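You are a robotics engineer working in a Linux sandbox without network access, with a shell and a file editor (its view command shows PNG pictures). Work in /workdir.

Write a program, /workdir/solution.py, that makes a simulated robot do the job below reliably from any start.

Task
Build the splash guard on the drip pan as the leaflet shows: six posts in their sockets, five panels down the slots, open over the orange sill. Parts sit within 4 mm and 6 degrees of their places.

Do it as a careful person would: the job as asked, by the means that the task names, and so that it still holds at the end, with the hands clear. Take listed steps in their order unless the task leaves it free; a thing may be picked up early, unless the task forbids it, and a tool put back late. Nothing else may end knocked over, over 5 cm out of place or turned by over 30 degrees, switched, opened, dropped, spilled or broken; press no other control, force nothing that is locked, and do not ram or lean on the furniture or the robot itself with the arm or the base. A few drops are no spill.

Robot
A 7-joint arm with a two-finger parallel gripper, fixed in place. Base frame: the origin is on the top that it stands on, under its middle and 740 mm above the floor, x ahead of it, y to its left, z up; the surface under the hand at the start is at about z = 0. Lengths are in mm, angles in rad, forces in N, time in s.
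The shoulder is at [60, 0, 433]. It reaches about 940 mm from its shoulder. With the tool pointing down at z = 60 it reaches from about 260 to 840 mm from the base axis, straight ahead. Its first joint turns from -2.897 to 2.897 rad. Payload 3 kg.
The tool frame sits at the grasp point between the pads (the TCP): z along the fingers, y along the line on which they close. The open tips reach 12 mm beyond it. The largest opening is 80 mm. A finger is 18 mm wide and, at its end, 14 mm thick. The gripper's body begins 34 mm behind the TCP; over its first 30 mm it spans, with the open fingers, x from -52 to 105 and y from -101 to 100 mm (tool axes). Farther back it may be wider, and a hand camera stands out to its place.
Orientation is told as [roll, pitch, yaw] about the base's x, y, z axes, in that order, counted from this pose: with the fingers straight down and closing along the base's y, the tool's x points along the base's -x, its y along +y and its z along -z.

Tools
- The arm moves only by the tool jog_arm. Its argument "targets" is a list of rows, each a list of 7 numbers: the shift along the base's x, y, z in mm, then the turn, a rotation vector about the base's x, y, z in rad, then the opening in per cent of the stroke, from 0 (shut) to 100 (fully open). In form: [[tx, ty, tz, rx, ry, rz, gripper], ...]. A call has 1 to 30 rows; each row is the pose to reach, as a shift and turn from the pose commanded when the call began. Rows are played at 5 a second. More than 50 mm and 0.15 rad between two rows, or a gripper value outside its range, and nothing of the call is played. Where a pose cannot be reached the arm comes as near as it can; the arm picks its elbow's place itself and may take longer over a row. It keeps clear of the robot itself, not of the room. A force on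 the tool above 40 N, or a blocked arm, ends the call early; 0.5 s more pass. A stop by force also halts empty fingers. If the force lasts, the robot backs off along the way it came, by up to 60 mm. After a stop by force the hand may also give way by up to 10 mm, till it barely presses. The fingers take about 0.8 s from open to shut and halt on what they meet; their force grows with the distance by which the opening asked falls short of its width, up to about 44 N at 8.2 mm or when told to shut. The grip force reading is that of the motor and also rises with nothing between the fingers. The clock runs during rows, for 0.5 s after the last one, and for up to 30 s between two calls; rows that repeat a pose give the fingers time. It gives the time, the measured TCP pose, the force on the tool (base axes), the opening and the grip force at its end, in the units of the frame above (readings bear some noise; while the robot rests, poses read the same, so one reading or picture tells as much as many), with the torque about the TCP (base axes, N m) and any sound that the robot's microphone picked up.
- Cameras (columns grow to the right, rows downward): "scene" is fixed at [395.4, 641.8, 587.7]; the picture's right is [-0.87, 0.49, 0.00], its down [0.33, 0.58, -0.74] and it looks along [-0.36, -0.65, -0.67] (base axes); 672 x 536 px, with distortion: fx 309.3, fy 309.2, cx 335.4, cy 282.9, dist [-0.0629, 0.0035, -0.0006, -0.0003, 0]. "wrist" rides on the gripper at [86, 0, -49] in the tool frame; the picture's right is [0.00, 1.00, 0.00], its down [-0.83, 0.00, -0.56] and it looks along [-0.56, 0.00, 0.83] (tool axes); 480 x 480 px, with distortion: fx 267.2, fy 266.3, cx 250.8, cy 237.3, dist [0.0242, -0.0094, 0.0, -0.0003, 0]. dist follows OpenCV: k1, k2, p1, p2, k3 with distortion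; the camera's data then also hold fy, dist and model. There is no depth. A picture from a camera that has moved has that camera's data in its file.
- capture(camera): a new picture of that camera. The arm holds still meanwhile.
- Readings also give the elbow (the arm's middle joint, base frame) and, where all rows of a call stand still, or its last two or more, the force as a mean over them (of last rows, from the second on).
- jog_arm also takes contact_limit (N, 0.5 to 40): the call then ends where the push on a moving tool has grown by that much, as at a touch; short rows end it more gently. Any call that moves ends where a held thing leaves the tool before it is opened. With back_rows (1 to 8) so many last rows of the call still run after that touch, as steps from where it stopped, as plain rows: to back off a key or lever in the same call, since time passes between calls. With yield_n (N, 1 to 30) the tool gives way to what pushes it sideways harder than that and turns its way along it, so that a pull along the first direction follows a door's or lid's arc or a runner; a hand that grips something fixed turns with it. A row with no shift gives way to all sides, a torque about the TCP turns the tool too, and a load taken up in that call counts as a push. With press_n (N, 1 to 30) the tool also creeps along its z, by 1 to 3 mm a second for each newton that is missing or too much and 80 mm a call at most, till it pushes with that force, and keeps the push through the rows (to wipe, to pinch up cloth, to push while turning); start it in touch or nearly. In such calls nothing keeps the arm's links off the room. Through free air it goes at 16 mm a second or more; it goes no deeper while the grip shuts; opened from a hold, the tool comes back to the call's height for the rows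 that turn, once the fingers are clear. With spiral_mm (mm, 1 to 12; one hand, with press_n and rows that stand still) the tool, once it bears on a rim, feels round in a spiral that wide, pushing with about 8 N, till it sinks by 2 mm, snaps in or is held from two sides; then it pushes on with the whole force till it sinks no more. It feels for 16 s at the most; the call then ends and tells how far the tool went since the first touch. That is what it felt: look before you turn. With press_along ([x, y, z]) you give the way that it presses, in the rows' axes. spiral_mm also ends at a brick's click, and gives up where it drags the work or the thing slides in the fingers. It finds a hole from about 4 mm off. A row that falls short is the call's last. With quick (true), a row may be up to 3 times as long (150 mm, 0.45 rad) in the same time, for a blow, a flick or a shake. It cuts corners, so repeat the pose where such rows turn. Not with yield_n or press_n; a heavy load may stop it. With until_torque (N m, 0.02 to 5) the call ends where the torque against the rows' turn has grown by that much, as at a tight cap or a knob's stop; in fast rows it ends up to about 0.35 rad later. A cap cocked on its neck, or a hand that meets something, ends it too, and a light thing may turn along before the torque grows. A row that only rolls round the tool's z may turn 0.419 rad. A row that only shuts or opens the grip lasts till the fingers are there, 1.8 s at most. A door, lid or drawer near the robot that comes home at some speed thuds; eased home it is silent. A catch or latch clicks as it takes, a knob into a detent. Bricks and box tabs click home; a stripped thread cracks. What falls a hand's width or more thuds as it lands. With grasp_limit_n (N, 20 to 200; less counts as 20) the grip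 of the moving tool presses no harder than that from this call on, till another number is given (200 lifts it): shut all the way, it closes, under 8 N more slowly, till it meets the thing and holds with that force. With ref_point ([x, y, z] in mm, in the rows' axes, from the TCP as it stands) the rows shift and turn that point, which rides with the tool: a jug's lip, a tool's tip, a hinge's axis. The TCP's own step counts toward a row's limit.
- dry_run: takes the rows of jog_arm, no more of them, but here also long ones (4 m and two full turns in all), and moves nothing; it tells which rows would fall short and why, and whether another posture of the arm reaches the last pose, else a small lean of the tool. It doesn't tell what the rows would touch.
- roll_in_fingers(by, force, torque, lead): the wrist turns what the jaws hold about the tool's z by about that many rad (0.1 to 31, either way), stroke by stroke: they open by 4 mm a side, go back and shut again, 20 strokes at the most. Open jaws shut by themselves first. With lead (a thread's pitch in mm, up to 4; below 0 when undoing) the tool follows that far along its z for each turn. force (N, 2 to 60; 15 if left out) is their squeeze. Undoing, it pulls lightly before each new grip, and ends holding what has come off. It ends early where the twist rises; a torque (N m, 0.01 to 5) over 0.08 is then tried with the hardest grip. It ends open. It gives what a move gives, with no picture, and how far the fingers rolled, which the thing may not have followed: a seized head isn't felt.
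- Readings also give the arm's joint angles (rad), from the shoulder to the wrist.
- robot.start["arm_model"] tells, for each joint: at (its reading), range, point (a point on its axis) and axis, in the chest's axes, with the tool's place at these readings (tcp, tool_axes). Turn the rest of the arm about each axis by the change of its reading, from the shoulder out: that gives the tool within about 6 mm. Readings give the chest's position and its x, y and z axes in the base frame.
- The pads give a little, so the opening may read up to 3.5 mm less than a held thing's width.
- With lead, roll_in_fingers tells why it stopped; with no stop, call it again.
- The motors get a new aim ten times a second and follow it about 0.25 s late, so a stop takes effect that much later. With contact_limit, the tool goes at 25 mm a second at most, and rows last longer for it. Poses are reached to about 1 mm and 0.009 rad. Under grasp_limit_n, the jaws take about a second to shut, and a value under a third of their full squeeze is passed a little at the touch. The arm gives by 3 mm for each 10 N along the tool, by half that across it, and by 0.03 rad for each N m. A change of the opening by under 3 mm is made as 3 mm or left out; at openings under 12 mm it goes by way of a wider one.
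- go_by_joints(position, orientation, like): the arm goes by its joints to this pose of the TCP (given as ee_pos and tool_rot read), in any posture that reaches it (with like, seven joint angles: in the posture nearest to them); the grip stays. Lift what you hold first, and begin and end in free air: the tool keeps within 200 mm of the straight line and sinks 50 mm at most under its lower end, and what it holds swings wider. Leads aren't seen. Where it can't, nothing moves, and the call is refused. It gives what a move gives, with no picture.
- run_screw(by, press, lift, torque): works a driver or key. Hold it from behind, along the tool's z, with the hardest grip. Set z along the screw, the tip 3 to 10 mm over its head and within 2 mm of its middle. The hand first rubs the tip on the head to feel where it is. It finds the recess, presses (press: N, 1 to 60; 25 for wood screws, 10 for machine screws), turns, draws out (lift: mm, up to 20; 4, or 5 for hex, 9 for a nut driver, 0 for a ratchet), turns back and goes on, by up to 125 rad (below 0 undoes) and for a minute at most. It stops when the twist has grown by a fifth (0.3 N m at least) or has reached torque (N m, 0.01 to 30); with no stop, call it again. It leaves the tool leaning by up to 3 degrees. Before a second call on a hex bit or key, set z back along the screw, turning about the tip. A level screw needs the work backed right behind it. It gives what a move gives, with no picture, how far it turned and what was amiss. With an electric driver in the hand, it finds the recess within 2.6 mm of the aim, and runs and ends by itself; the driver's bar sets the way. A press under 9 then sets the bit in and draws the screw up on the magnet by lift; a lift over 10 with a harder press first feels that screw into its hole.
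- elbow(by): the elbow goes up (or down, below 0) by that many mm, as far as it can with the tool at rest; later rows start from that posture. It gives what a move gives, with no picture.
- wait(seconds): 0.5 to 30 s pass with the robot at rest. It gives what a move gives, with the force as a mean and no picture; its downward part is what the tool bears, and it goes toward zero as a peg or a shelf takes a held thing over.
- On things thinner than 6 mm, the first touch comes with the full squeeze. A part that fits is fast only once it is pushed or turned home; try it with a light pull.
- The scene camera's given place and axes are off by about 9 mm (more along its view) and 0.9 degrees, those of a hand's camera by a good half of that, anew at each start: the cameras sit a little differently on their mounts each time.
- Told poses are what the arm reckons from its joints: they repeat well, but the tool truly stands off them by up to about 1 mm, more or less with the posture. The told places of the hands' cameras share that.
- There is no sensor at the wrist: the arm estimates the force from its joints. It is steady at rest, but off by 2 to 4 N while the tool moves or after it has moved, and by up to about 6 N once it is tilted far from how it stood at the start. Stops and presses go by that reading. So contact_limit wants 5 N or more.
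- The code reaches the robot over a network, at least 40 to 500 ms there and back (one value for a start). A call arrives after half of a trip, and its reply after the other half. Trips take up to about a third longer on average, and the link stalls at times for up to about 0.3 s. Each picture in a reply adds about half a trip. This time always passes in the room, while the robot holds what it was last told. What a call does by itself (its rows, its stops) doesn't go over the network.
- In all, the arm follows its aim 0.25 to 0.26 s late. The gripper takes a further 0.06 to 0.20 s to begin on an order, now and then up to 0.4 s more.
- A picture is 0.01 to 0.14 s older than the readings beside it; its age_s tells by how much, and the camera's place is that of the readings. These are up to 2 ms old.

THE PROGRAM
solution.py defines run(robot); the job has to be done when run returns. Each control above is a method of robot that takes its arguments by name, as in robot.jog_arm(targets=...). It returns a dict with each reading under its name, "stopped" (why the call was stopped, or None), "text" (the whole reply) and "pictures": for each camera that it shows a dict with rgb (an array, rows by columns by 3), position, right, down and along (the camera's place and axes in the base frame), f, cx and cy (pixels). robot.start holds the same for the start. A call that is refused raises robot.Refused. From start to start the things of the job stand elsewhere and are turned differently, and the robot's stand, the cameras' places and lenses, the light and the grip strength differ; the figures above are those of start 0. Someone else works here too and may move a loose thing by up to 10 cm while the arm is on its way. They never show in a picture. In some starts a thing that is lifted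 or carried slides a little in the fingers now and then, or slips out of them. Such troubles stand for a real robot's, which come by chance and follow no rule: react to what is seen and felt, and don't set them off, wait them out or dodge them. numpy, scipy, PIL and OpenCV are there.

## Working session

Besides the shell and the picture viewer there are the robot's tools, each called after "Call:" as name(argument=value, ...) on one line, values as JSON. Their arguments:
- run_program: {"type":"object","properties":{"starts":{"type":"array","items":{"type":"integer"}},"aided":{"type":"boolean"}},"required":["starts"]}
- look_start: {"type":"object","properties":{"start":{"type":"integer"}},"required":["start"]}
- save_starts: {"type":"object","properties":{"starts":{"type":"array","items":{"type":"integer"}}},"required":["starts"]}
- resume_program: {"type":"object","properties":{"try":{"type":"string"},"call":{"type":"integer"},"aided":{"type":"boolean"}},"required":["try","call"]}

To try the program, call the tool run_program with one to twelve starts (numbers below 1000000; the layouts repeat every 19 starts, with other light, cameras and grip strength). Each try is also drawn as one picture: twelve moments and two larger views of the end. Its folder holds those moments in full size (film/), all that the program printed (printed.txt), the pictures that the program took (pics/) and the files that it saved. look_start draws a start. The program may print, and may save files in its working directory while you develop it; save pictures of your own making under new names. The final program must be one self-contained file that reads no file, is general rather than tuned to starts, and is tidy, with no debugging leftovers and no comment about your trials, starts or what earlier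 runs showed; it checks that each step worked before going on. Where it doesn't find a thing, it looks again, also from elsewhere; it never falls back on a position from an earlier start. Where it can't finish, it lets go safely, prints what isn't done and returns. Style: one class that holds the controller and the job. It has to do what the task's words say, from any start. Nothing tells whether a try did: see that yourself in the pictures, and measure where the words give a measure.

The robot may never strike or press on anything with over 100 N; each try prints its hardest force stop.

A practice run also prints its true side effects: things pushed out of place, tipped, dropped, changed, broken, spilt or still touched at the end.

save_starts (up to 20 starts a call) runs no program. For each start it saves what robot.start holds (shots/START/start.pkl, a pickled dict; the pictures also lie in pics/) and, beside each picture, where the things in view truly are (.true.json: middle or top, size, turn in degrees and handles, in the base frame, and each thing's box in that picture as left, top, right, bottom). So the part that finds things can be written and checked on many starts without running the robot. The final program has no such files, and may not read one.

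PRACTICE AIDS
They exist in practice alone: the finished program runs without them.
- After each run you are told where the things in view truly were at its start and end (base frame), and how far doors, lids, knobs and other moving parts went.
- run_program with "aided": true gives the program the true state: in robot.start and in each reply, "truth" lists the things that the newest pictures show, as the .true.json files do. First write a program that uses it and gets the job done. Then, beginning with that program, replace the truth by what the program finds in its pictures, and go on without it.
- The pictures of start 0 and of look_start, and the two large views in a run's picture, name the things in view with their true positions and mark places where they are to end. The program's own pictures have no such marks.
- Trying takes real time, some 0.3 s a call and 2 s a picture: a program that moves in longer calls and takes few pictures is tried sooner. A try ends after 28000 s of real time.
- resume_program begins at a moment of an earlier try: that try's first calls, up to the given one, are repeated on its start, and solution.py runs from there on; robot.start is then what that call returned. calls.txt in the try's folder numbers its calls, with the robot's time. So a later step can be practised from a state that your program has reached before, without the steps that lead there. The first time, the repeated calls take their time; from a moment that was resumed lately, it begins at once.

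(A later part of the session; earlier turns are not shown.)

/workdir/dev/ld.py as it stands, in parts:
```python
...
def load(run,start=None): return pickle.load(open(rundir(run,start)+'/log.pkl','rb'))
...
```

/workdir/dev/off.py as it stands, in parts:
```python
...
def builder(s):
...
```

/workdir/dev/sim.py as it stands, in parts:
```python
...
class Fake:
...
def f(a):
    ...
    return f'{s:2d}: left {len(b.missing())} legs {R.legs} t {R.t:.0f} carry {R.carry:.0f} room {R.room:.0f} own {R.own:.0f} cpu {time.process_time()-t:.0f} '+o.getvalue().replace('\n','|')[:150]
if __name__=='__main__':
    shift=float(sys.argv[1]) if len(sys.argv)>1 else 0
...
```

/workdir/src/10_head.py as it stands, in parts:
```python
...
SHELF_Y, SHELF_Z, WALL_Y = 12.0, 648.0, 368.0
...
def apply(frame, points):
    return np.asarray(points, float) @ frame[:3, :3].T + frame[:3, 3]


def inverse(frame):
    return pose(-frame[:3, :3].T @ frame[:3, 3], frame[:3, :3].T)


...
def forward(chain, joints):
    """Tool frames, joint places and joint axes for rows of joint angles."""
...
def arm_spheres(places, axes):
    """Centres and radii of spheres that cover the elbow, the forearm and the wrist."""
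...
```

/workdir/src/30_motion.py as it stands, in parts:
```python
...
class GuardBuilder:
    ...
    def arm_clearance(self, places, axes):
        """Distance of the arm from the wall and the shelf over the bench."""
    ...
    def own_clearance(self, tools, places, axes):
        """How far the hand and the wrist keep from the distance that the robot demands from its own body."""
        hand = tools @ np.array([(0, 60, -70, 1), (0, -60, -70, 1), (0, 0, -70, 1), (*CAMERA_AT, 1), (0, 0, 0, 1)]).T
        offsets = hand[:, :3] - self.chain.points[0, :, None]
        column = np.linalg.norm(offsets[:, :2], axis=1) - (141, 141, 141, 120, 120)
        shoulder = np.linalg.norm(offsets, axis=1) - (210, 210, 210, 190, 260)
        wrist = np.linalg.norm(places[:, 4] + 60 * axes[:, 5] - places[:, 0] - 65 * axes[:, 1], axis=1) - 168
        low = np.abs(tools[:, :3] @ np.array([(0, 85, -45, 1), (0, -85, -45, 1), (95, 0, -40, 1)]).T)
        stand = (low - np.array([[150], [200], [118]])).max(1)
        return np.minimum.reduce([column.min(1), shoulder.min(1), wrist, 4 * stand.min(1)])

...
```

```bash
cd /workdir && sed -i 's/\[\[150\], \[200\], \[118\]\]/[[150], [192], [118]]/' src/30_motion.py && cat > dev/room.py <<'E'
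exec(open('/workdir/dev/off.py').read())
for d in sys.argv[1:]:
    L=pickle.load(open(d+'/log.pkl','rb')); b,_,_=builder(int(d.split('start')[1])%19)
    ns=[n for n,l in enumerate(L) if 'joint angles' in l[2]]; T,P,A=forward(b.chain,np.array([L[n][2]['joint angles'] for n in ns]))
    c,r=arm_spheres(P,A); dep=apply(inverse(b.board),c)[...,1]; room=(np.hypot(np.maximum(SHELF_Y-dep,0),np.maximum(SHELF_Z-c[...,2],0))-r).min(1)
    print(d[5:],' '.join(f'{ns[k]}{L[ns[k]][0][0]}:{room[k]:.0f}' for k in np.argsort(room)[:4]))
E
python3 dev/room.py runs/019*; cat > /tmp/a.py <<'E'
import sys; sys.argv=['x']
exec(open('/workdir/dev/sim.py').read().split("if __name__")[0])
import traceback
old=Fake.rep
def rep(s,stopped=None):
    T,P,A=forward(s.b.chain,s.q[None]); r=s.b.arm_clearance(P,A)[0]
    if r<10: sys.stderr.write(f"{r:.0f} {[x.name for x in traceback.extract_stack()[-7:-1]]} {traceback.extract_stack()[-5].lineno} {len(s.b.posts.placed)} {len(s.b.panels.placed)} {T[0,:3,3].round(0)} {s.q}\n")
    return old(s,stopped)
Fake.rep=rep
print(f((2,0)))
E
python3 /tmp/a.py 2>&1 | tail -8
```

```text
019_start21 0s:-53 255g:23 195j:23 241j:23
019_start22 138g:23 139g:36 176j:38 177j:39
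019_start23 0s:24 141j:41 134g:42 136j:43
019_start24 165j:17 164j:17 139g:21 230g:25
019_start25 197j:13 198j:13 139g:13 192g:31
019_start26 230g:29 231g:30 143g:39 82g:40
019_start27 11g:19 63g:25 12g:50 44g:52
019_start52 303g:13 238g:13 264g:16 263g:16
-14 ['travel_to_best', 'travel', '<genexpr>', 'swing', 'swing', 'go_by_joints'] 907 0 0 [ 432. -145.  245.] [-0.1  -0.04 -0.28  2.65  0.04  0.64 -0.71]
 2: left 0 legs 45 t 360 carry 53 room -14 own 12 cpu 10 
```

```bash
cd /workdir && ls && wc -l src/* && cat src/10_head.py && cat src/30_motion.py
```

```text
dev
pics
runs
shots
solution.py
src
start0
truth.txt
  188 src/10_head.py
  343 src/20_vision.py
   39 src/22_panel.py
   72 src/23_held.py
   57 src/25_kinds.py
  324 src/30_motion.py
  244 src/40_job.py
 1267 total
"""Builds the splash guard: six posts into the pan's sockets, then five panels down their slots."""
import math
from types import SimpleNamespace as Record

import cv2
import numpy as np
from scipy import ndimage
from scipy.optimize import least_squares
from scipy.spatial.transform import Rotation

# The kit (mm).
BOARD_Z = 8.0
RIM_Z = 32.0
SOCKET_CIRCLE = 135.0
DISC_RADIUS = 13.3
POST_RADIUS = 12.0
POST_BODY = 85.0
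POST_FOOT = 17.0
NOTCH_HALF = 3.8
CORE_RADIUS = 2.1
PANEL_LENGTH, PANEL_THICK, PANEL_HEIGHT, PANEL_CHAMFER = 125.0, 3.0, 80.0, 3.05
HOLDER_TOP_Z = 111.0
RACK_TOP_Z = 88.0

# The workplace, in the frame of the kit's board: x from the holder to the rack, y to the wall.
HOLDER_AT = np.array([-305.0, -5.0, 0.0])
HOLDER_GRID = np.array([(x, y) for x in (-65.0, 0.0, 65.0) for y in (-45.0, 45.0)])
PAN_AT = np.array([0.0, -70.0, RIM_Z])
RACK_AT = np.array([300.0, -4.0, 0.0])
SHELF_Y, SHELF_Z, WALL_Y = 12.0, 648.0, 368.0
LEAFLET = np.array([(x, 171 + 140 * t, 265 * t) for x in np.linspace(-225, 225, 31) for t in np.linspace(0, 1, 21)])

# The hand, as boxes in the tool frame (lower and upper corner).
HAND_BOXES = np.array([[(-9, -28, -34), (9, 28, 12)],
                       [(-32, -102, -110), (32, 102, -34)],
                       [(-52, -35, -110), (-32, 35, -34)],
                       [(32, -35, -110), (105, 35, -34)],
                       [(-48, -48, -290), (48, 48, -110)]], float)
CAMERA_AT = np.array([86.0, 0.0, -49.0])
STROKE = 80.0
FINGER_TIP = 10.3

OVERSHOOT = 2.5     # a part is aimed this far below its seat
SEATED = 2.5        # and counts as home if it stands no prouder than this

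UP = np.array([0.0, 0.0, 1.0])
DOWNWARD = np.diag([-1.0, 1.0, -1.0])


# ---------------------------------------------------------------- poses

def turn(vector):
    return Rotation.from_rotvec(vector).as_matrix()


def turn_vector(matrix):
    return Rotation.from_matrix(matrix).as_rotvec()


def turn_between(a, b):
    """Rotation vectors that turn the directions a onto the directions b."""
    normal = np.cross(a, b)
    sine = np.linalg.norm(normal, axis=-1, keepdims=True)
    return normal / (sine + 1e-9) * np.arctan2(sine, (a * b).sum(-1, keepdims=True))


def pose(position=(0, 0, 0), rotation=None):
    frame = np.eye(4)
    frame[:3, 3] = position
    if rotation is not None:
        frame[:3, :3] = rotation
    return frame


def upright(position, yaw):
    return pose(position, turn(UP * yaw))


def yaw_of(frame):
    return math.atan2(frame[1, 0], frame[0, 0])


def heading(angle):
    angle = np.asarray(angle, float)
    return np.stack([np.cos(angle), np.sin(angle), np.zeros_like(angle)], -1)


def apply(frame, points):
    return np.asarray(points, float) @ frame[:3, :3].T + frame[:3, 3]


def inverse(frame):
    return pose(-frame[:3, :3].T @ frame[:3, 3], frame[:3, :3].T)


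def shifted(frame, shift):
    return pose(frame[:3, 3] + shift, frame[:3, :3])


def nudged(frame, change):
    """The frame after a shift and a turn in its own axes."""
    return frame @ pose(change[:3], turn(change[3:6]))


def gap(a, b):
    """Distance and angle between two frames."""
    return np.linalg.norm(a[:3, 3] - b[:3, 3]), np.linalg.norm(turn_vector(a[:3, :3] @ b[:3, :3].T))


def hand_pose(position, yaw, tilt=0.0):
    """The tool with its camera looking towards yaw; a positive tilt raises the camera."""
    return pose(position, turn(UP * yaw) @ turn([0, tilt, 0]) @ DOWNWARD)


def box_distance(points, boxes):
    """Least distance from the points to the boxes."""
    if not len(points):
        return np.inf
    outside = np.maximum(boxes[:, :1] - points, points - boxes[:, 1:])
    return (np.linalg.norm(np.maximum(outside, 0), axis=2) + np.minimum(outside.max(2), 0)).min()


# ---------------------------------------------------------------- kinematics

def arm_chain(start):
    model = start["arm_model"]
    chest = pose(start["chest position"], np.array(start["chest axes"], float).T)
    axes = np.array(model["axis"]) @ chest[:3, :3].T
    low, high = np.array(model["range"]).T
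    tool = pose(model["tcp"], Rotation.from_matrix(np.array(model["tool_axes"]).T).as_matrix())
    return Record(at=np.array(model["at"]), low=low, high=high, points=apply(chest, model["point"]),
                  axes=axes / np.linalg.norm(axes, axis=1, keepdims=True), tool=chest @ tool)


def forward(chain, joints):
    """Tool frames, joint places and joint axes for rows of joint angles."""
    count = len(joints)
    rotation, shift = np.tile(np.eye(3), (count, 1, 1)), np.zeros((count, 3))
    places, axes = np.empty((count, 7, 3)), np.empty((count, 7, 3))
    for j in range(7):
        places[:, j] = rotation @ chain.points[j] + shift
        axes[:, j] = rotation @ chain.axes[j]
        rotation = rotation @ turn(np.outer(joints[:, j] - chain.at[j], chain.axes[j]))
        shift = places[:, j] - rotation @ chain.points[j]
    tools = np.tile(np.eye(4), (count, 1, 1))
    tools[:, :3, :3] = rotation @ chain.tool[:3, :3]
    tools[:, :3, 3] = rotation @ chain.tool[:3, 3] + shift
    return tools, places, axes


def solve_joints(chain, targets, joints, rounds):
    """Joint angles that reach the targets by least joint motion, and what they miss them by (mm)."""
    lever = 300.0
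    for _ in range(rounds):
        tools, places, axes = forward(chain, joints)
        error = np.c_[(targets[..., :3, 3] - tools[:, :3, 3]) / lever,
                      turn_vector(targets[..., :3, :3] @ tools[:, :3, :3].transpose(0, 2, 1))]
        jacobian = np.concatenate([np.cross(axes, tools[:, None, :3, 3] - places) / lever, axes], 2)
        normal = jacobian.transpose(0, 2, 1) @ jacobian + 1e-3 * np.eye(6)
        step = (jacobian @ np.linalg.solve(normal, error[..., None]))[..., 0]
        step *= np.minimum(1, 0.4 / (np.abs(step).max(1, keepdims=True) + 1e-9))
        joints = np.clip(joints + step, chain.low, chain.high)
    return joints, np.linalg.norm(error, axis=1) * lever


def seed_joints(chain, target):
    """A spread of postures from which to search for the target: elbow up or aside, wrist inside or outside."""
    offset = target[:3, 3] - chain.points[0]
    bearing = math.atan2(offset[1], offset[0])
    seeds = np.array([(bearing + swing, lean, -swing, bend, twist, nod, 0.0) for swing in np.linspace(-1.5, 1.5, 9)
                      for lean, bend, twist, nod in ((0.4, 2.2, 0.0, 0.9), (0.8, 2.2, 0.9 * swing, 0.9),
                                                     (0.2, 2.7, 2.4, -0.2), (0.2, 2.7, -2.4, -0.2))])
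    wanted = target[:3, 0] @ forward(chain, seeds)[0][:, :3, :3]
    middle = (chain.low[6] + chain.high[6]) / 2
    seeds[:, 6] = (np.arctan2(wanted[:, 1], wanted[:, 0]) - middle + np.pi) % (2 * np.pi) + middle - np.pi
    return np.clip(seeds, chain.low, chain.high)


def arm_spheres(places, axes):
    """Centres and radii of spheres that cover the elbow, the forearm and the wrist."""
    elbow, wrist, flange = places[:, 3], places[:, 4], places[:, 6]
    along = axes[:, 4]
    top = wrist + along * ((elbow - wrist) * along).sum(1, keepdims=True)
    centres = [elbow + 60 * axes[:, 3], elbow - 60 * axes[:, 3], places[:, 2], top, top + 60 * along,
               top + 130 * along, top + 200 * along, top + 280 * along, wrist, flange - 130 * axes[:, 6]]
    return np.stack(centres, 1), np.array([62, 62, 65, 62, 64, 64, 80, 105, 115, 60.0])


# ---------------------------------------------------------------- the controller and the job

class Setback(Exception):
    """A step did not work; the job may look again and retry it."""


class OutOfReach(Setback):
    """The arm has no way to where a step needs it."""


class GuardBuilder:
    """Drives the arm and builds the guard."""

    CLEAR_Z = 128.0     # nothing on the board stands higher

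    def __init__(self, robot):
        self.robot = robot
        self.chain = arm_chain(robot.start)
        self.note(robot.start)
        self.aim = self.tool
        self.opening = min(self.width, STROKE)
        self.mount = inverse(self.tool) @ camera_frame(robot.start["pictures"]["wrist"])
        self.mount_error = np.zeros(6)
        self.board = None
        self.board_doubt = 30.0
        self.pan = None
        self.calibrated = False
        self.posts, self.panels = post_kind(), panel_kind()
        self.held = None
        self.random = np.random.default_rng(0)

    # ------------------------------------------------------------ moving

    def note(self, reply):
        self.tool = pose(reply["ee_pos"], Rotation.from_euler("xyz", reply["tool_rot"]).as_matrix() @ DOWNWARD)
        self.joints = np.array(reply["joint angles"], float)
        self.force = np.array(reply["wrist_force"], float)
        self.width = reply["gripper_width"]
        self.stopped = reply["stopped"]

    def rows_to(self, targets, step):
        """Poses that lead from the present aim through the targets in straight lines."""
        poses, start = [], self.aim
        for target in targets:
            shift, spin = target[:3, 3] - start[:3, 3], turn_vector(target[:3, :3] @ start[:3, :3].T)
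            count = max(1, math.ceil(max(np.linalg.norm(shift) / step, np.linalg.norm(spin) / 0.12)))
            poses += [pose(start[:3, 3] + share * shift, turn(share * spin) @ start[:3, :3])
                      for share in np.arange(1, count + 1) / count]
            start = target
        return poses

    def as_rows(self, poses):
        return [np.r_[frame[:3, 3] - self.aim[:3, 3], turn_vector(frame[:3, :3] @ self.aim[:3, :3].T),
                      100 * self.opening / STROKE].tolist() for frame in poses]

    def jog(self, *targets, step=35.0, **options):
        """Straight moves; tells whether they ran to their end."""
        poses = self.rows_to(targets, step)
        for first in range(0, len(poses), 30):
            batch = poses[first:first + 30]
            self.note(self.robot.jog_arm(targets=self.as_rows(batch), **options))
            distance, angle = gap(self.tool, batch[-1])
            if self.stopped or distance > 4 or angle > 0.04:
                self.aim = self.tool
                return False
            self.aim = batch[-1]
        return True

    def glide(self, *targets, **options):
        """Straight moves through free air."""
        if not self.jog(*targets, targets[-1], targets[-1], **options):
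            raise Setback(self.stopped or "the hand falls short of its aim")

    def can_jog(self, *targets):
        return not self.robot.dry_run(targets=self.as_rows(targets)).get("would fall short")

    def set_opening(self, opening):
        self.opening = opening
        self.note(self.robot.jog_arm(targets=self.as_rows([self.aim] * 2)))

    def arm_clearance(self, places, axes):
        """Distance of the arm from the wall and the shelf over the bench."""
        centres, radii = arm_spheres(places, axes)
        if self.board is None:
            depth = np.linalg.norm((centres - self.chain.points[0])[..., :2], axis=-1) - 270
        else:
            depth = apply(inverse(self.board), centres)[..., 1] + self.board_doubt
        shelf = np.hypot(np.maximum(SHELF_Y - depth, 0), np.maximum(SHELF_Z - centres[..., 2], 0))
        return (np.minimum.reduce([shelf, WALL_Y - depth, centres[..., 2] - self.CLEAR_Z]) - radii).min(1)

    def own_clearance(self, tools, places, axes):
        """How far the hand and the wrist keep from the distance that the robot demands from its own body."""
        hand = tools @ np.array([(0, 60, -70, 1), (0, -60, -70, 1), (0, 0, -70, 1), (*CAMERA_AT, 1), (0, 0, 0, 1)]).T
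        offsets = hand[:, :3] - self.chain.points[0, :, None]
        column = np.linalg.norm(offsets[:, :2], axis=1) - (141, 141, 141, 120, 120)
        shoulder = np.linalg.norm(offsets, axis=1) - (210, 210, 210, 190, 260)
        wrist = np.linalg.norm(places[:, 4] + 60 * axes[:, 5] - places[:, 0] - 65 * axes[:, 1], axis=1) - 168
        low = np.abs(tools[:, :3] @ np.array([(0, 85, -45, 1), (0, -85, -45, 1), (95, 0, -40, 1)]).T)
        stand = (low - np.array([[150], [192], [118]])).max(1)
        return np.minimum.reduce([column.min(1), shoulder.min(1), wrist, 4 * stand.min(1)])

    def rate_paths(self, paths):
        """For straight paths that end in free air: the costs of a spread of postures for each, and their joints there."""
        paths = np.array(paths)
        seeds = np.array([np.vstack([seed_joints(self.chain, path[0]), self.joints]) for path in paths])
        joints, cost = seeds.reshape(-1, 7), 0.0
        for k in range(paths.shape[1]):
            previous = joints
            joints, miss = solve_joints(self.chain, np.repeat(paths[:, k], seeds.shape[1], 0), joints, 5 if k else 22)
            tools, places, axes = forward(self.chain, joints)
            room, own_room = self.arm_clearance(places, axes), self.own_clearance(tools, places, axes)
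            margin = np.minimum(joints - self.chain.low, self.chain.high - joints).min(1)
            here = (np.maximum(60 - room, 0) / 20) ** 2 + (np.maximum(0.3 - margin, 0) / 0.12) ** 2
            here += (np.maximum(1.0 - joints[:, 3], 0) / 0.2) ** 2
            here += (np.maximum(620 - places[:, 3, 2], 0) / 150) ** 2 + np.abs(joints[:, 4]) / 2
            here += (np.maximum(22 - own_room, 0) / 10) ** 2
            if k:
                here += (np.abs(joints - previous).max(1) / 0.35) ** 2
            bad = (miss > 1.5) | (room < 15) | (margin < 0.03) | (own_room < 0)
            cost = np.maximum(cost, np.where(bad, np.inf, here))
        cost = cost + 0.35 * np.abs(joints - self.joints).max(1) + 0.1 * np.abs(joints - self.joints).sum(1)
        return cost.reshape(seeds.shape[:2]), joints.reshape(seeds.shape)

    def swing_faults(self, starts, ends):
        """For moves by the joints: by how many mm each comes too near to something (0 if it is clear)."""
        shares = np.linspace(0, 1, 15)[:, None, None]
        tools, places, axes = forward(self.chain, (starts + shares * (ends - starts)).reshape(-1, 7))
        hull = np.vstack([[(x, y, z) for x in (-32, 32) for y in (-102, 102) for z in (-34, -110)],
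                          [(105, 0, -34), (0, 54, 12), (0, -54, 12)]]
                         + ([apply(self.held.frame, self.held.kind.lowest)] if self.held else []))
        points = np.einsum("nij,kj->nki", tools[:, :3, :3], hull) + tools[:, None, :3, 3]
        rooms = [self.arm_clearance(places, axes) - 15, self.own_clearance(tools, places, axes),
                 points[..., 2].min(1) - self.CLEAR_Z]
        if self.board is not None:
            local = apply(inverse(self.board), points)
            beside = np.maximum(np.abs(local[..., 0]) - LEAFLET[-1, 0], local[..., 2] - LEAFLET[-1, 2])
            ahead = 0.88 * (np.interp(local[..., 2], LEAFLET[[0, -1], 2], LEAFLET[[0, -1], 1]) - local[..., 1])
            rooms.append(np.maximum(beside, ahead).min(1) - 15)
        rooms = np.stack(rooms).reshape(len(rooms), len(shares), -1)
        places = tools[:, :3, 3].reshape(len(shares), -1, 3)
        sag = np.minimum(places[0, :, 2], places[-1, :, 2]) - places[..., 2].min(0) - 35
        stray = np.linalg.norm(places - places[0] - shares * (places[-1] - places[0]), axis=2).max(0) - 160
        allowed = np.minimum(np.minimum(rooms[:, 0], rooms[:, -1]), 0)
        faults = np.maximum.reduce([(allowed - rooms.min(1)).max(0) - 2, sag, stray, np.zeros_like(sag)])
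        return faults, rooms[:, -1].min(0)

    def halfway_postures(self, start, end, count):
        """Postures scattered between two others, most with the hand on a raised arc round the column."""
        shares, wildness = self.random.uniform(0.25, 0.75, (count, 1)), np.linspace(0.05, 1, count)[:, None]
        seeds = start + shares * (end - start) + wildness * self.random.normal(0, (0.6, 0.4, 0.6, 0.4, 0.6, 0.4, 0.3), (count, 7))
        first, last = forward(self.chain, np.array([start, end]))[0]
        column = self.chain.points[0] * (1, 1, 0)
        polar = [(math.atan2(y, x), math.hypot(x, y), z) for x, y, z in (first[:3, 3] - column, last[:3, 3] - column)]
        scatter = wildness * self.random.uniform((-0.3, -130, -20), (0.3, 130, 160), (count, 3))
        bearing, radius, height = ((1 - shares) * polar[0] + shares * polar[1] + scatter).T
        targets = forward(self.chain, seeds)[0]
        pointing = (1 - shares) * first[:3, 2] + shares * last[:3, 2]
        targets[:, :3, :3] = turn(turn_between(targets[:, :3, 2], pointing)) @ targets[:, :3, :3]
        targets[:, :3, 3] = column + radius[:, None] * heading(bearing) + height[:, None] * UP
        postures = solve_joints(self.chain, targets, seeds, 6)[0]
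        postures[::4] = seeds[::4]
        return np.clip(postures, self.chain.low + (0.15, 0.4, 0.15, 0.5, 0.15, 0.1, 0.1),
                       self.chain.high - (0.15, 0.4, 0.15, 0.1, 0.15, 1.3, 0.1))

    def route(self, start, end, depth=3):
        """Postures that lead clear of everything from one posture to another, or None."""
        if self.swing_faults(start[None], end[None])[0][0] == 0:
            return [end]
        if depth == 0:
            return None
        vias = self.halfway_postures(start, end, 300)
        lean = 1 + forward(self.chain, vias)[0][:, 2, 2]
        first, room = self.swing_faults(np.broadcast_to(start, vias.shape), vias)
        second, _ = self.swing_faults(vias, np.broadcast_to(end, vias.shape))
        length = np.linalg.norm(vias - start, axis=1) + np.linalg.norm(vias - end, axis=1) + 3 * lean
        cost = np.where(room > 8, length + (first + second) / 10 + 3 * (first + second > 0), np.inf)
        for k in np.argsort(cost)[:2]:
            outward = np.isfinite(cost[k]) and self.route(start, vias[k], depth - 1)
            onward = outward and self.route(vias[k], end, depth - 1)
            if onward:
                return outward + onward
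        return None

    def tool_at(self, joints):
        return forward(self.chain, joints[None])[0][0]

    def swing(self, target, joints, splits=3):
        """One move by the joints, made in halves if it is long or refused; tells whether it got to that posture."""
        if np.abs(joints - self.joints)[:6].max() < 1.3:
            angles = Rotation.from_matrix(target[:3, :3] @ DOWNWARD).as_euler("xyz")
            try:
                self.note(self.robot.go_by_joints(position=target[:3, 3].tolist(), orientation=angles.tolist(),
                                                  like=joints.tolist()))
            except self.robot.Refused:
                splits -= 1
            else:
                self.aim = self.tool if self.stopped else target
                if self.stopped:
                    raise Setback(self.stopped)
                return np.abs(joints - self.joints).max() < 0.35
        halfway = (self.joints + joints) / 2
        return splits > 0 and self.swing(self.tool_at(halfway), halfway, splits) and self.swing(target, joints, splits)

    def travel(self, target, joints):
        """Goes through free air to the target, in the posture given; tells whether it got there."""
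        for _ in range(3):
            postures = self.route(self.joints, joints)
            if postures and all(self.swing(self.tool_at(via), via) for via in postures[:-1]):
                return self.swing(target, joints)
        return False

    def travel_to_best(self, paths, extra=0.0):
        """Goes to the free end of the cheapest path and tells which one that is."""
        costs, joints = self.rate_paths(paths)
        costs = costs + np.reshape(extra, (-1, 1))
        for _ in range(10):
            k, seed = np.unravel_index(costs.argmin(), costs.shape)
            if not np.isfinite(costs[k, seed]):
                break
            if self.travel(paths[k][-1], joints[k, seed]) and (len(paths[k]) == 1 or self.can_jog(*paths[k][-2::-1])):
                return k
            costs[k] += np.where(np.abs(joints[k] - joints[k, seed]).max(1) < 0.6, np.inf, 2.0)
        raise OutOfReach("no posture of the arm gets there")

    def seat(self, kind, number):
        return self.pan @ kind.seats[number]

    def obstacles(self, without=None):
        """Points on everything that the hand has to keep clear of."""
        return np.vstack([apply(self.board, LEAFLET)]
                         + [apply(frame, kind.points) for kind in (self.posts, self.panels)
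                            for frame in kind.stock + [self.seat(kind, number) for number in kind.placed] if frame is not without])

    def crowding(self, tools, without=None):
        """A cost for how near the hand's body comes to things in each of these poses."""
        points = self.obstacles(without)
        room = np.array([box_distance(apply(inverse(tool), points), HAND_BOXES) for tool in tools])
        return np.where(room < 3, np.inf, (np.maximum(18 - room, 0) / 8) ** 2)

    def lift_path(self, tool):
        """Poses from a grip in the stock up into free air, leading away from the robot's column where that is near."""
        offset = (tool[:3, 3] - self.chain.points[0]) * (1, 1, 0)
        away = offset * max(300 / np.linalg.norm(offset) - 1, 0)
        free = shifted(tool, UP * 30)
        return [tool, free] + [shifted(free, share * (away + UP * 98)) for share in (0.4, 0.7, 1.0)]

    def seat_path(self, kind, seat, held):
        """Poses from the seat up: to just over its mouth, to where the camera sees it, into free air; and a cost.

        Where the hand has no room at the seat itself, the path begins as much higher as the part may drop.
        """
        tool = seat @ inverse(held)
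        costs = self.crowding([shifted(tool, UP * drop) for drop in kind.drops]) + np.sqrt(kind.drops)
        outward = seat[:3, 1] * np.sign(seat[:3, 1] @ (seat[:3, 3] - self.chain.points[0]))
        aside = kind.step_aside * outward - kind.step_back * tool[:3, 2] * (1, 1, 0)
        return [shifted(tool, UP * kind.drops[costs.argmin()]), shifted(tool, UP * (kind.entry + 7)),
                shifted(tool, aside + UP * kind.hover), shifted(tool, aside + UP * 118)], costs.min()

    # ------------------------------------------------------------ looking

    def look(self):
        view = make_view(self.robot.capture(camera="wrist")["pictures"]["wrist"], self.mount, self.mount_error)
        self.tool = view.tool
        return view

    def look_at_scene(self):
        return make_view(self.robot.capture(camera="scene")["pictures"]["scene"])

    def look_from(self, eye, yaws, tilt=0.0):
        """A picture with the hand camera at eye(yaw), for whichever of the yaws suits the arm best."""
        tools = [hand_pose((0, 0, 0), yaw, tilt) for yaw in yaws]
        tools = [shifted(tool, eye(yaw) - tool[:3, :3] @ CAMERA_AT) for tool, yaw in zip(tools, yaws)]
        self.travel_to_best([[tool] for tool in tools], 0.0 if self.board is None else self.crowding(tools))
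        return self.look()

    def views_of(self, point, height, lead, yaws=np.arange(12) * np.pi / 6):
        """Up to three pictures of the point from that much higher and that much short of it, from different sides."""
        for _ in range(3):
            try:
                view = self.look_from(lambda yaw: point + height * UP - lead * heading(yaw), yaws)
            except OutOfReach:
                return
            yield view
            yaws = yaws[heading(yaws) @ view.tool[:3, 0] > -0.6]
            if not len(yaws):
                return

    def find_board(self):
        """The board's rough frame from the posts in its holder, and where to expect the pan on it."""
        views = [make_view(self.robot.start["pictures"][camera]) for camera in ("scene", "wrist")]
        bearings = [-1.1, 0.4, -0.4]
        while True:
            holder, share = search_holder(views, (450, -50), 550)
            if share > 0.55:
                break
            if not bearings:
                raise Setback("the kit is not to be seen")
            views = [self.look_from(lambda yaw: self.chain.points[0] * (1, 1, 0) + 230 * heading(yaw) + 320 * UP,
                                    [bearings.pop()]), self.look_at_scene()]
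        if holder[:3, 3] @ holder[:3, 1] < 0:
            holder = holder @ upright((0, 0, 0), np.pi)
        self.board = holder @ pose(-HOLDER_AT)
        self.pan = self.board @ pose(PAN_AT)

    def calibrate(self):
        """Finds how the hand camera sits on its mount, by rolling the wrist over the pan."""
        middle = self.pan[:3, 3] * (1, 1, 0)
        bearing = math.atan2(*(middle - self.chain.points[0])[1::-1])
        if self.width < STROKE - 1:
            self.set_opening(STROKE)
        self.travel_to_best([[hand_pose(middle + 250 * UP, bearing + turned)] for turned in (-0.8, -0.4, 0.0)])
        views = [self.look()]
        for roll in np.linspace(self.joints[6], max(self.joints[6] - 3.6, self.chain.low[6] + 0.1), 4)[1:]:
            joints = np.r_[self.joints[:6], roll]
            self.travel(self.tool_at(joints), joints)
            views.append(self.look())
        pans = [pan for pan in (search_pan(view, middle, 320, 8) for view in views) if pan is not None]
        fitted = fit_mount(views, pans[-1] if pans else self.pan)
        if fitted is None:
            raise Setback("the views of the pan do not agree")
        self.mount_error, pan = fitted
        self.pan = upright(np.r_[pan[:2, 3], RIM_Z], yaw_of(pan))
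        self.calibrated = True
```

```bash
cd /workdir && cat src/40_job.py
```

```text
    def sight_corners(self, view, half):
        """Where the view shows the pan's corners, each by its empty socket or by the top of its post."""
        corners = {}
        for number, socket in enumerate(SOCKETS):
            if number in self.posts.placed:
                frame = locate_post(view, self.seat(self.posts, number), half)
            else:
                frame = locate_disc(view, self.pan @ socket, half)
            if frame is not None:
                corners[number] = np.r_[frame[:2, 3], RIM_Z]
        return corners

    def track_pan(self, view, seat):
        """Brings the pan's frame up to date, trusting most the corners next to the seat."""
        corners = self.sight_corners(view, 8)
        places = apply(self.pan, SOCKET_PLACES)
        distances = np.linalg.norm((places - seat[:3, 3])[:, :2], axis=1)
        if not any(distances[number] < SOCKET_CIRCLE * 0.6 for number in corners):
            raise Setback("the pan is not where it was")
        weights = [math.exp(-distance / 50) if number in corners else 1e-4 for number, distance in enumerate(distances)]
        self.pan = align(SOCKET_PLACES, np.array([corners.get(number, place) for number, place in enumerate(places)]), weights)

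    def find_pan(self):
        """Finds the pan anew, wherever it has been moved, and returns a picture of all of it."""
        for _ in range(3):
            for view in self.views_of(self.pan[:3, 3], 340, 130):
                pan = search_pan(view, self.pan[:3, 3], 300, 6, with_posts=True)
                if pan is not None:
                    moved_by, self.pan = gap(pan, self.pan)[0], pan
                    if moved_by < 80:
                        return view
                    break
            else:
                pan = search_pan(self.look_at_scene(), self.pan[:3, 3], 400, 10)
                self.pan = self.pan if pan is None else pan
        raise Setback("the pan is not to be seen")

    def survey_holder(self):
        """The posts that stand in the holder, nearest first."""
        centre = apply(self.board, HOLDER_AT + UP * HOLDER_TOP_Z)
        for view in self.views_of(centre, 220, 90):
            tops = [fit_post_top(view, top) for top, _ in spot_post_tops(view, centre, 150, 10)]
            sockets = apply(self.pan, SOCKET_PLACES)
            tops = [top for top, share in tops
                    if share > 0.5 and np.linalg.norm((sockets - top[:3, 3])[:, :2], axis=1).min() > 25]
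            if len(tops) == len(HOLDER_GRID):
                seen, holes = np.array([top[:3, 3] * (1, 1, 0) for top in tops]), np.c_[HOLDER_GRID, np.zeros(6)] + HOLDER_AT
                expected = apply(self.board, holes)
                expected += seen.mean(0) - expected.mean(0)
                self.board = align(holes[np.linalg.norm(expected - seen[:, None], axis=2).argmin(1)], seen)
                self.board_doubt = 0.0
            if tops:
                return sorted(tops, key=self.reach_to)
        return []

    def survey_rack(self):
        """The panels that stand in the rack, farthest first."""
        rack = self.board @ pose(RACK_AT + UP * RACK_TOP_Z)
        for view in self.views_of(rack[:3, 3], 230, 110, yaw_of(rack) + np.array([-1, 1]) * np.pi / 2):
            tops = [fit_panel_top(view, top) for top, mark in spot_panel_tops(view, rack, 40, 140, 7) if mark > 0.5]
            tops = [top for top, share in tops if share > 0.8]
            if tops:
                return sorted(tops, key=self.reach_to, reverse=True)
        return []

    def reach_to(self, frame):
        return np.linalg.norm((frame[:3, 3] - self.chain.points[0])[:2])

    # ------------------------------------------------------------ handling a part

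    def fetch(self, kind, seat):
        """Takes a part from the stock, with a grip that also suits the seat."""
        if not kind.stock:
            kind.stock = self.survey_holder() if kind is self.posts else self.survey_rack()
        if not kind.stock:
            raise Setback(f"no {kind.name} is left in the stock")
        part = kind.stock[0]
        paths, costs = zip(*(self.seat_path(kind, seat, inverse(grasp)) for grasp in kind.grasps))
        seating = (self.rate_paths(paths)[0].min(1) + costs).reshape(-1, len(kind.turns)).min(1).repeat(len(kind.turns))
        paths = [self.lift_path(part @ grasp) for grasp in kind.grasps]
        choice = self.travel_to_best(paths, seating + kind.grasp_costs + self.crowding([path[0] for path in paths], part))
        self.opening = kind.opening
        self.glide(paths[choice][2 if kind is self.posts else -1])
        part = kind.locate(self.look(), part, 8)
        if part is None:
            raise Setback(f"the {kind.name} is not where it was")
        path = self.lift_path(part @ kind.grasps[choice])
        self.glide(path[1])
        self.glide(path[0], step=5, contact_limit=12)
        self.set_opening(0)
        del kind.stock[0]
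        self.held = Record(kind=kind, frame=inverse(self.tool) @ part, home=part)
        self.check_grip()
        self.glide(path[1], path[-1])
        self.sight_held(self.look())

    def check_grip(self):
        if abs(self.width - self.held.kind.thickness) > 2:
            raise Setback(f"the {self.held.kind.name} is not in the fingers")

    def sight_held(self, view):
        """Finds how the part sits in the fingers now, and tells by what angle it has turned there."""
        self.check_grip()
        before = self.held.frame
        frame, share = fit_held(view, self.held.kind, before)
        if share > 0.55:
            self.held.frame = frame
        return gap(before, self.held.frame)[1]

    def lower(self, height, limit=8):
        """Lowers the tool to that height, or till something stops it; tells how far above the height it ends."""
        for _ in range(3):
            before = self.tool[2, 3]
            self.jog(shifted(self.aim, UP * (height - self.aim[2, 3])), step=4, contact_limit=limit)
            if self.tool[2, 3] < height + 5 or self.tool[2, 3] > before - 1.5:
                break
        return self.tool[2, 3] - height

    def insert(self, kind, number, turned, dither):
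        """Sights the seat and lowers the held part into it. Tells how proud it stands, or None if it stays out."""
        for _ in range(3):
            self.glide(self.seat_path(kind, self.seat(kind, number) @ turned, self.held.frame)[0][2])
            view = self.look()
            swivel = self.sight_held(view)
            self.track_pan(view, self.seat(kind, number))
            if swivel < 0.04:
                break
        seat = shifted(self.seat(kind, number) @ turned, dither)
        (bottom, mouth, _, _), _ = self.seat_path(kind, seat, self.held.frame)
        self.glide(shifted(mouth, UP * 8), mouth)
        short = self.lower(bottom[2, 3] - OVERSHOOT) - OVERSHOOT
        self.check_grip()
        if short < 9:
            return self.tool[2, 3] - (seat @ inverse(self.held.frame))[2, 3]
        self.glide(shifted(mouth, UP * 8), step=15)
        return None

    def install(self, kind, number):
        """Puts the held part into its seat and makes sure that it sits there."""
        plans = [self.seat_path(kind, self.seat(kind, number) @ turned, self.held.frame) for turned in kind.turns]
        turned = kind.turns[self.travel_to_best(*zip(*plans))]
        for reach in (0.0, 0.0, 1.5, 2.0):
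            proud = self.insert(kind, number, turned, reach * heading(self.random.uniform(0, 2 * np.pi)))
            if proud is not None:
                break
        else:
            raise Setback(f"the {kind.name} does not enter its seat")
        (_, mouth, hover, _), _ = self.seat_path(kind, self.seat(kind, number) @ turned, self.held.frame)
        self.set_opening(kind.opening - 4)
        self.held = None
        kind.placed.add(number)
        self.glide(shifted(self.aim, UP * max(32, mouth[2, 3] - self.aim[2, 3])))
        if proud > SEATED:
            self.press_home(kind, number)
        self.glide(hover)
        if not self.is_seated(kind, number, self.look()):
            raise Setback(f"the {kind.name} is not seen in its seat")

    def is_seated(self, kind, number, view):
        """Whether the part shows in its seat in this view or, failing that, from close by."""
        seat = self.seat(kind, number)
        if kind.locate(view, seat, 5) is not None:
            return True
        across = yaw_of(seat) + np.array([2, -2, 1, -1, 3, -3]) * np.pi / 4
        return any(kind.locate(close, seat, 6) is not None for close in self.views_of(seat[:3, 3], 190, 70, across))

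    def press_home(self, kind, number):
        """Pushes the part under the hand down with the shut fingers; tells how proud it still stands."""
        start = self.aim
        tips = apply(start, [(x, 0, FINGER_TIP) for x in (-9, 9)])[:, 2].min()
        height = start[2, 3] - (tips - self.seat(kind, number)[2, 3])
        self.set_opening(0)
        proud = self.lower(height - OVERSHOOT, 12) - OVERSHOOT
        self.glide(start)
        return proud

    def put_back(self):
        """Returns the held part to where it was taken from."""
        paths = [self.lift_path(self.held.home @ turned @ inverse(self.held.frame)) for turned in self.held.kind.turns]
        path = paths[self.travel_to_best(paths, self.crowding([path[0] for path in paths]))]
        self.glide(path[1])
        if self.lower(path[0][2, 3] - OVERSHOOT) > 10:
            raise Setback(f"the {self.held.kind.name} does not go back")
        self.set_opening(self.held.kind.opening - 4)
        self.held = None
        self.glide(path[1], path[-1])

    # ------------------------------------------------------------ the job

    def inspect(self):
        """Looks which seats are filled."""
        view = self.find_pan()
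        for kind in (self.posts, self.panels):
            kind.placed = {number for number in kind.placed if self.is_seated(kind, number, view)}

    def regain_footing(self):
        """After a setback: gets the hand into free air and looks again at what may have changed."""
        if self.held and abs(self.width - self.held.kind.thickness) > 2:
            self.held = None
        if not self.held and self.width > 2:
            self.opening = max(self.width, 30)
        self.jog(shifted(self.aim, UP * max(0, 215 - self.aim[2, 3])))
        self.posts.stock, self.panels.stock = [], []
        if self.calibrated:
            self.inspect()

    def missing(self):
        return [(kind, number) for kind in (self.posts, self.panels) for number in range(len(kind.seats))
                if number not in kind.placed]

    def work(self):
        if not self.calibrated:
            self.find_board()
            self.find_pan()
            self.calibrate()
        while self.missing():
            kind = self.missing()[0][0]
            number = max((number for other, number in self.missing() if other is kind),
                         key=lambda number: (inverse(self.board) @ self.seat(kind, number))[1, 3])
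            if self.held and self.held.kind is not kind:
                self.put_back()
            if not self.held:
                self.fetch(kind, self.seat(kind, number))
            try:
                self.install(kind, number)
            except OutOfReach:
                self.put_back()
                raise
        self.inspect()
        if self.missing():
            raise Setback("a part is not in its seat")

    def build(self):
        for attempt in range(6):
            try:
                if attempt:
                    self.regain_footing()
                return self.work()
            except Setback as setback:
                print("Setback:", setback)


def run(robot):
    GuardBuilder(robot).build()
```

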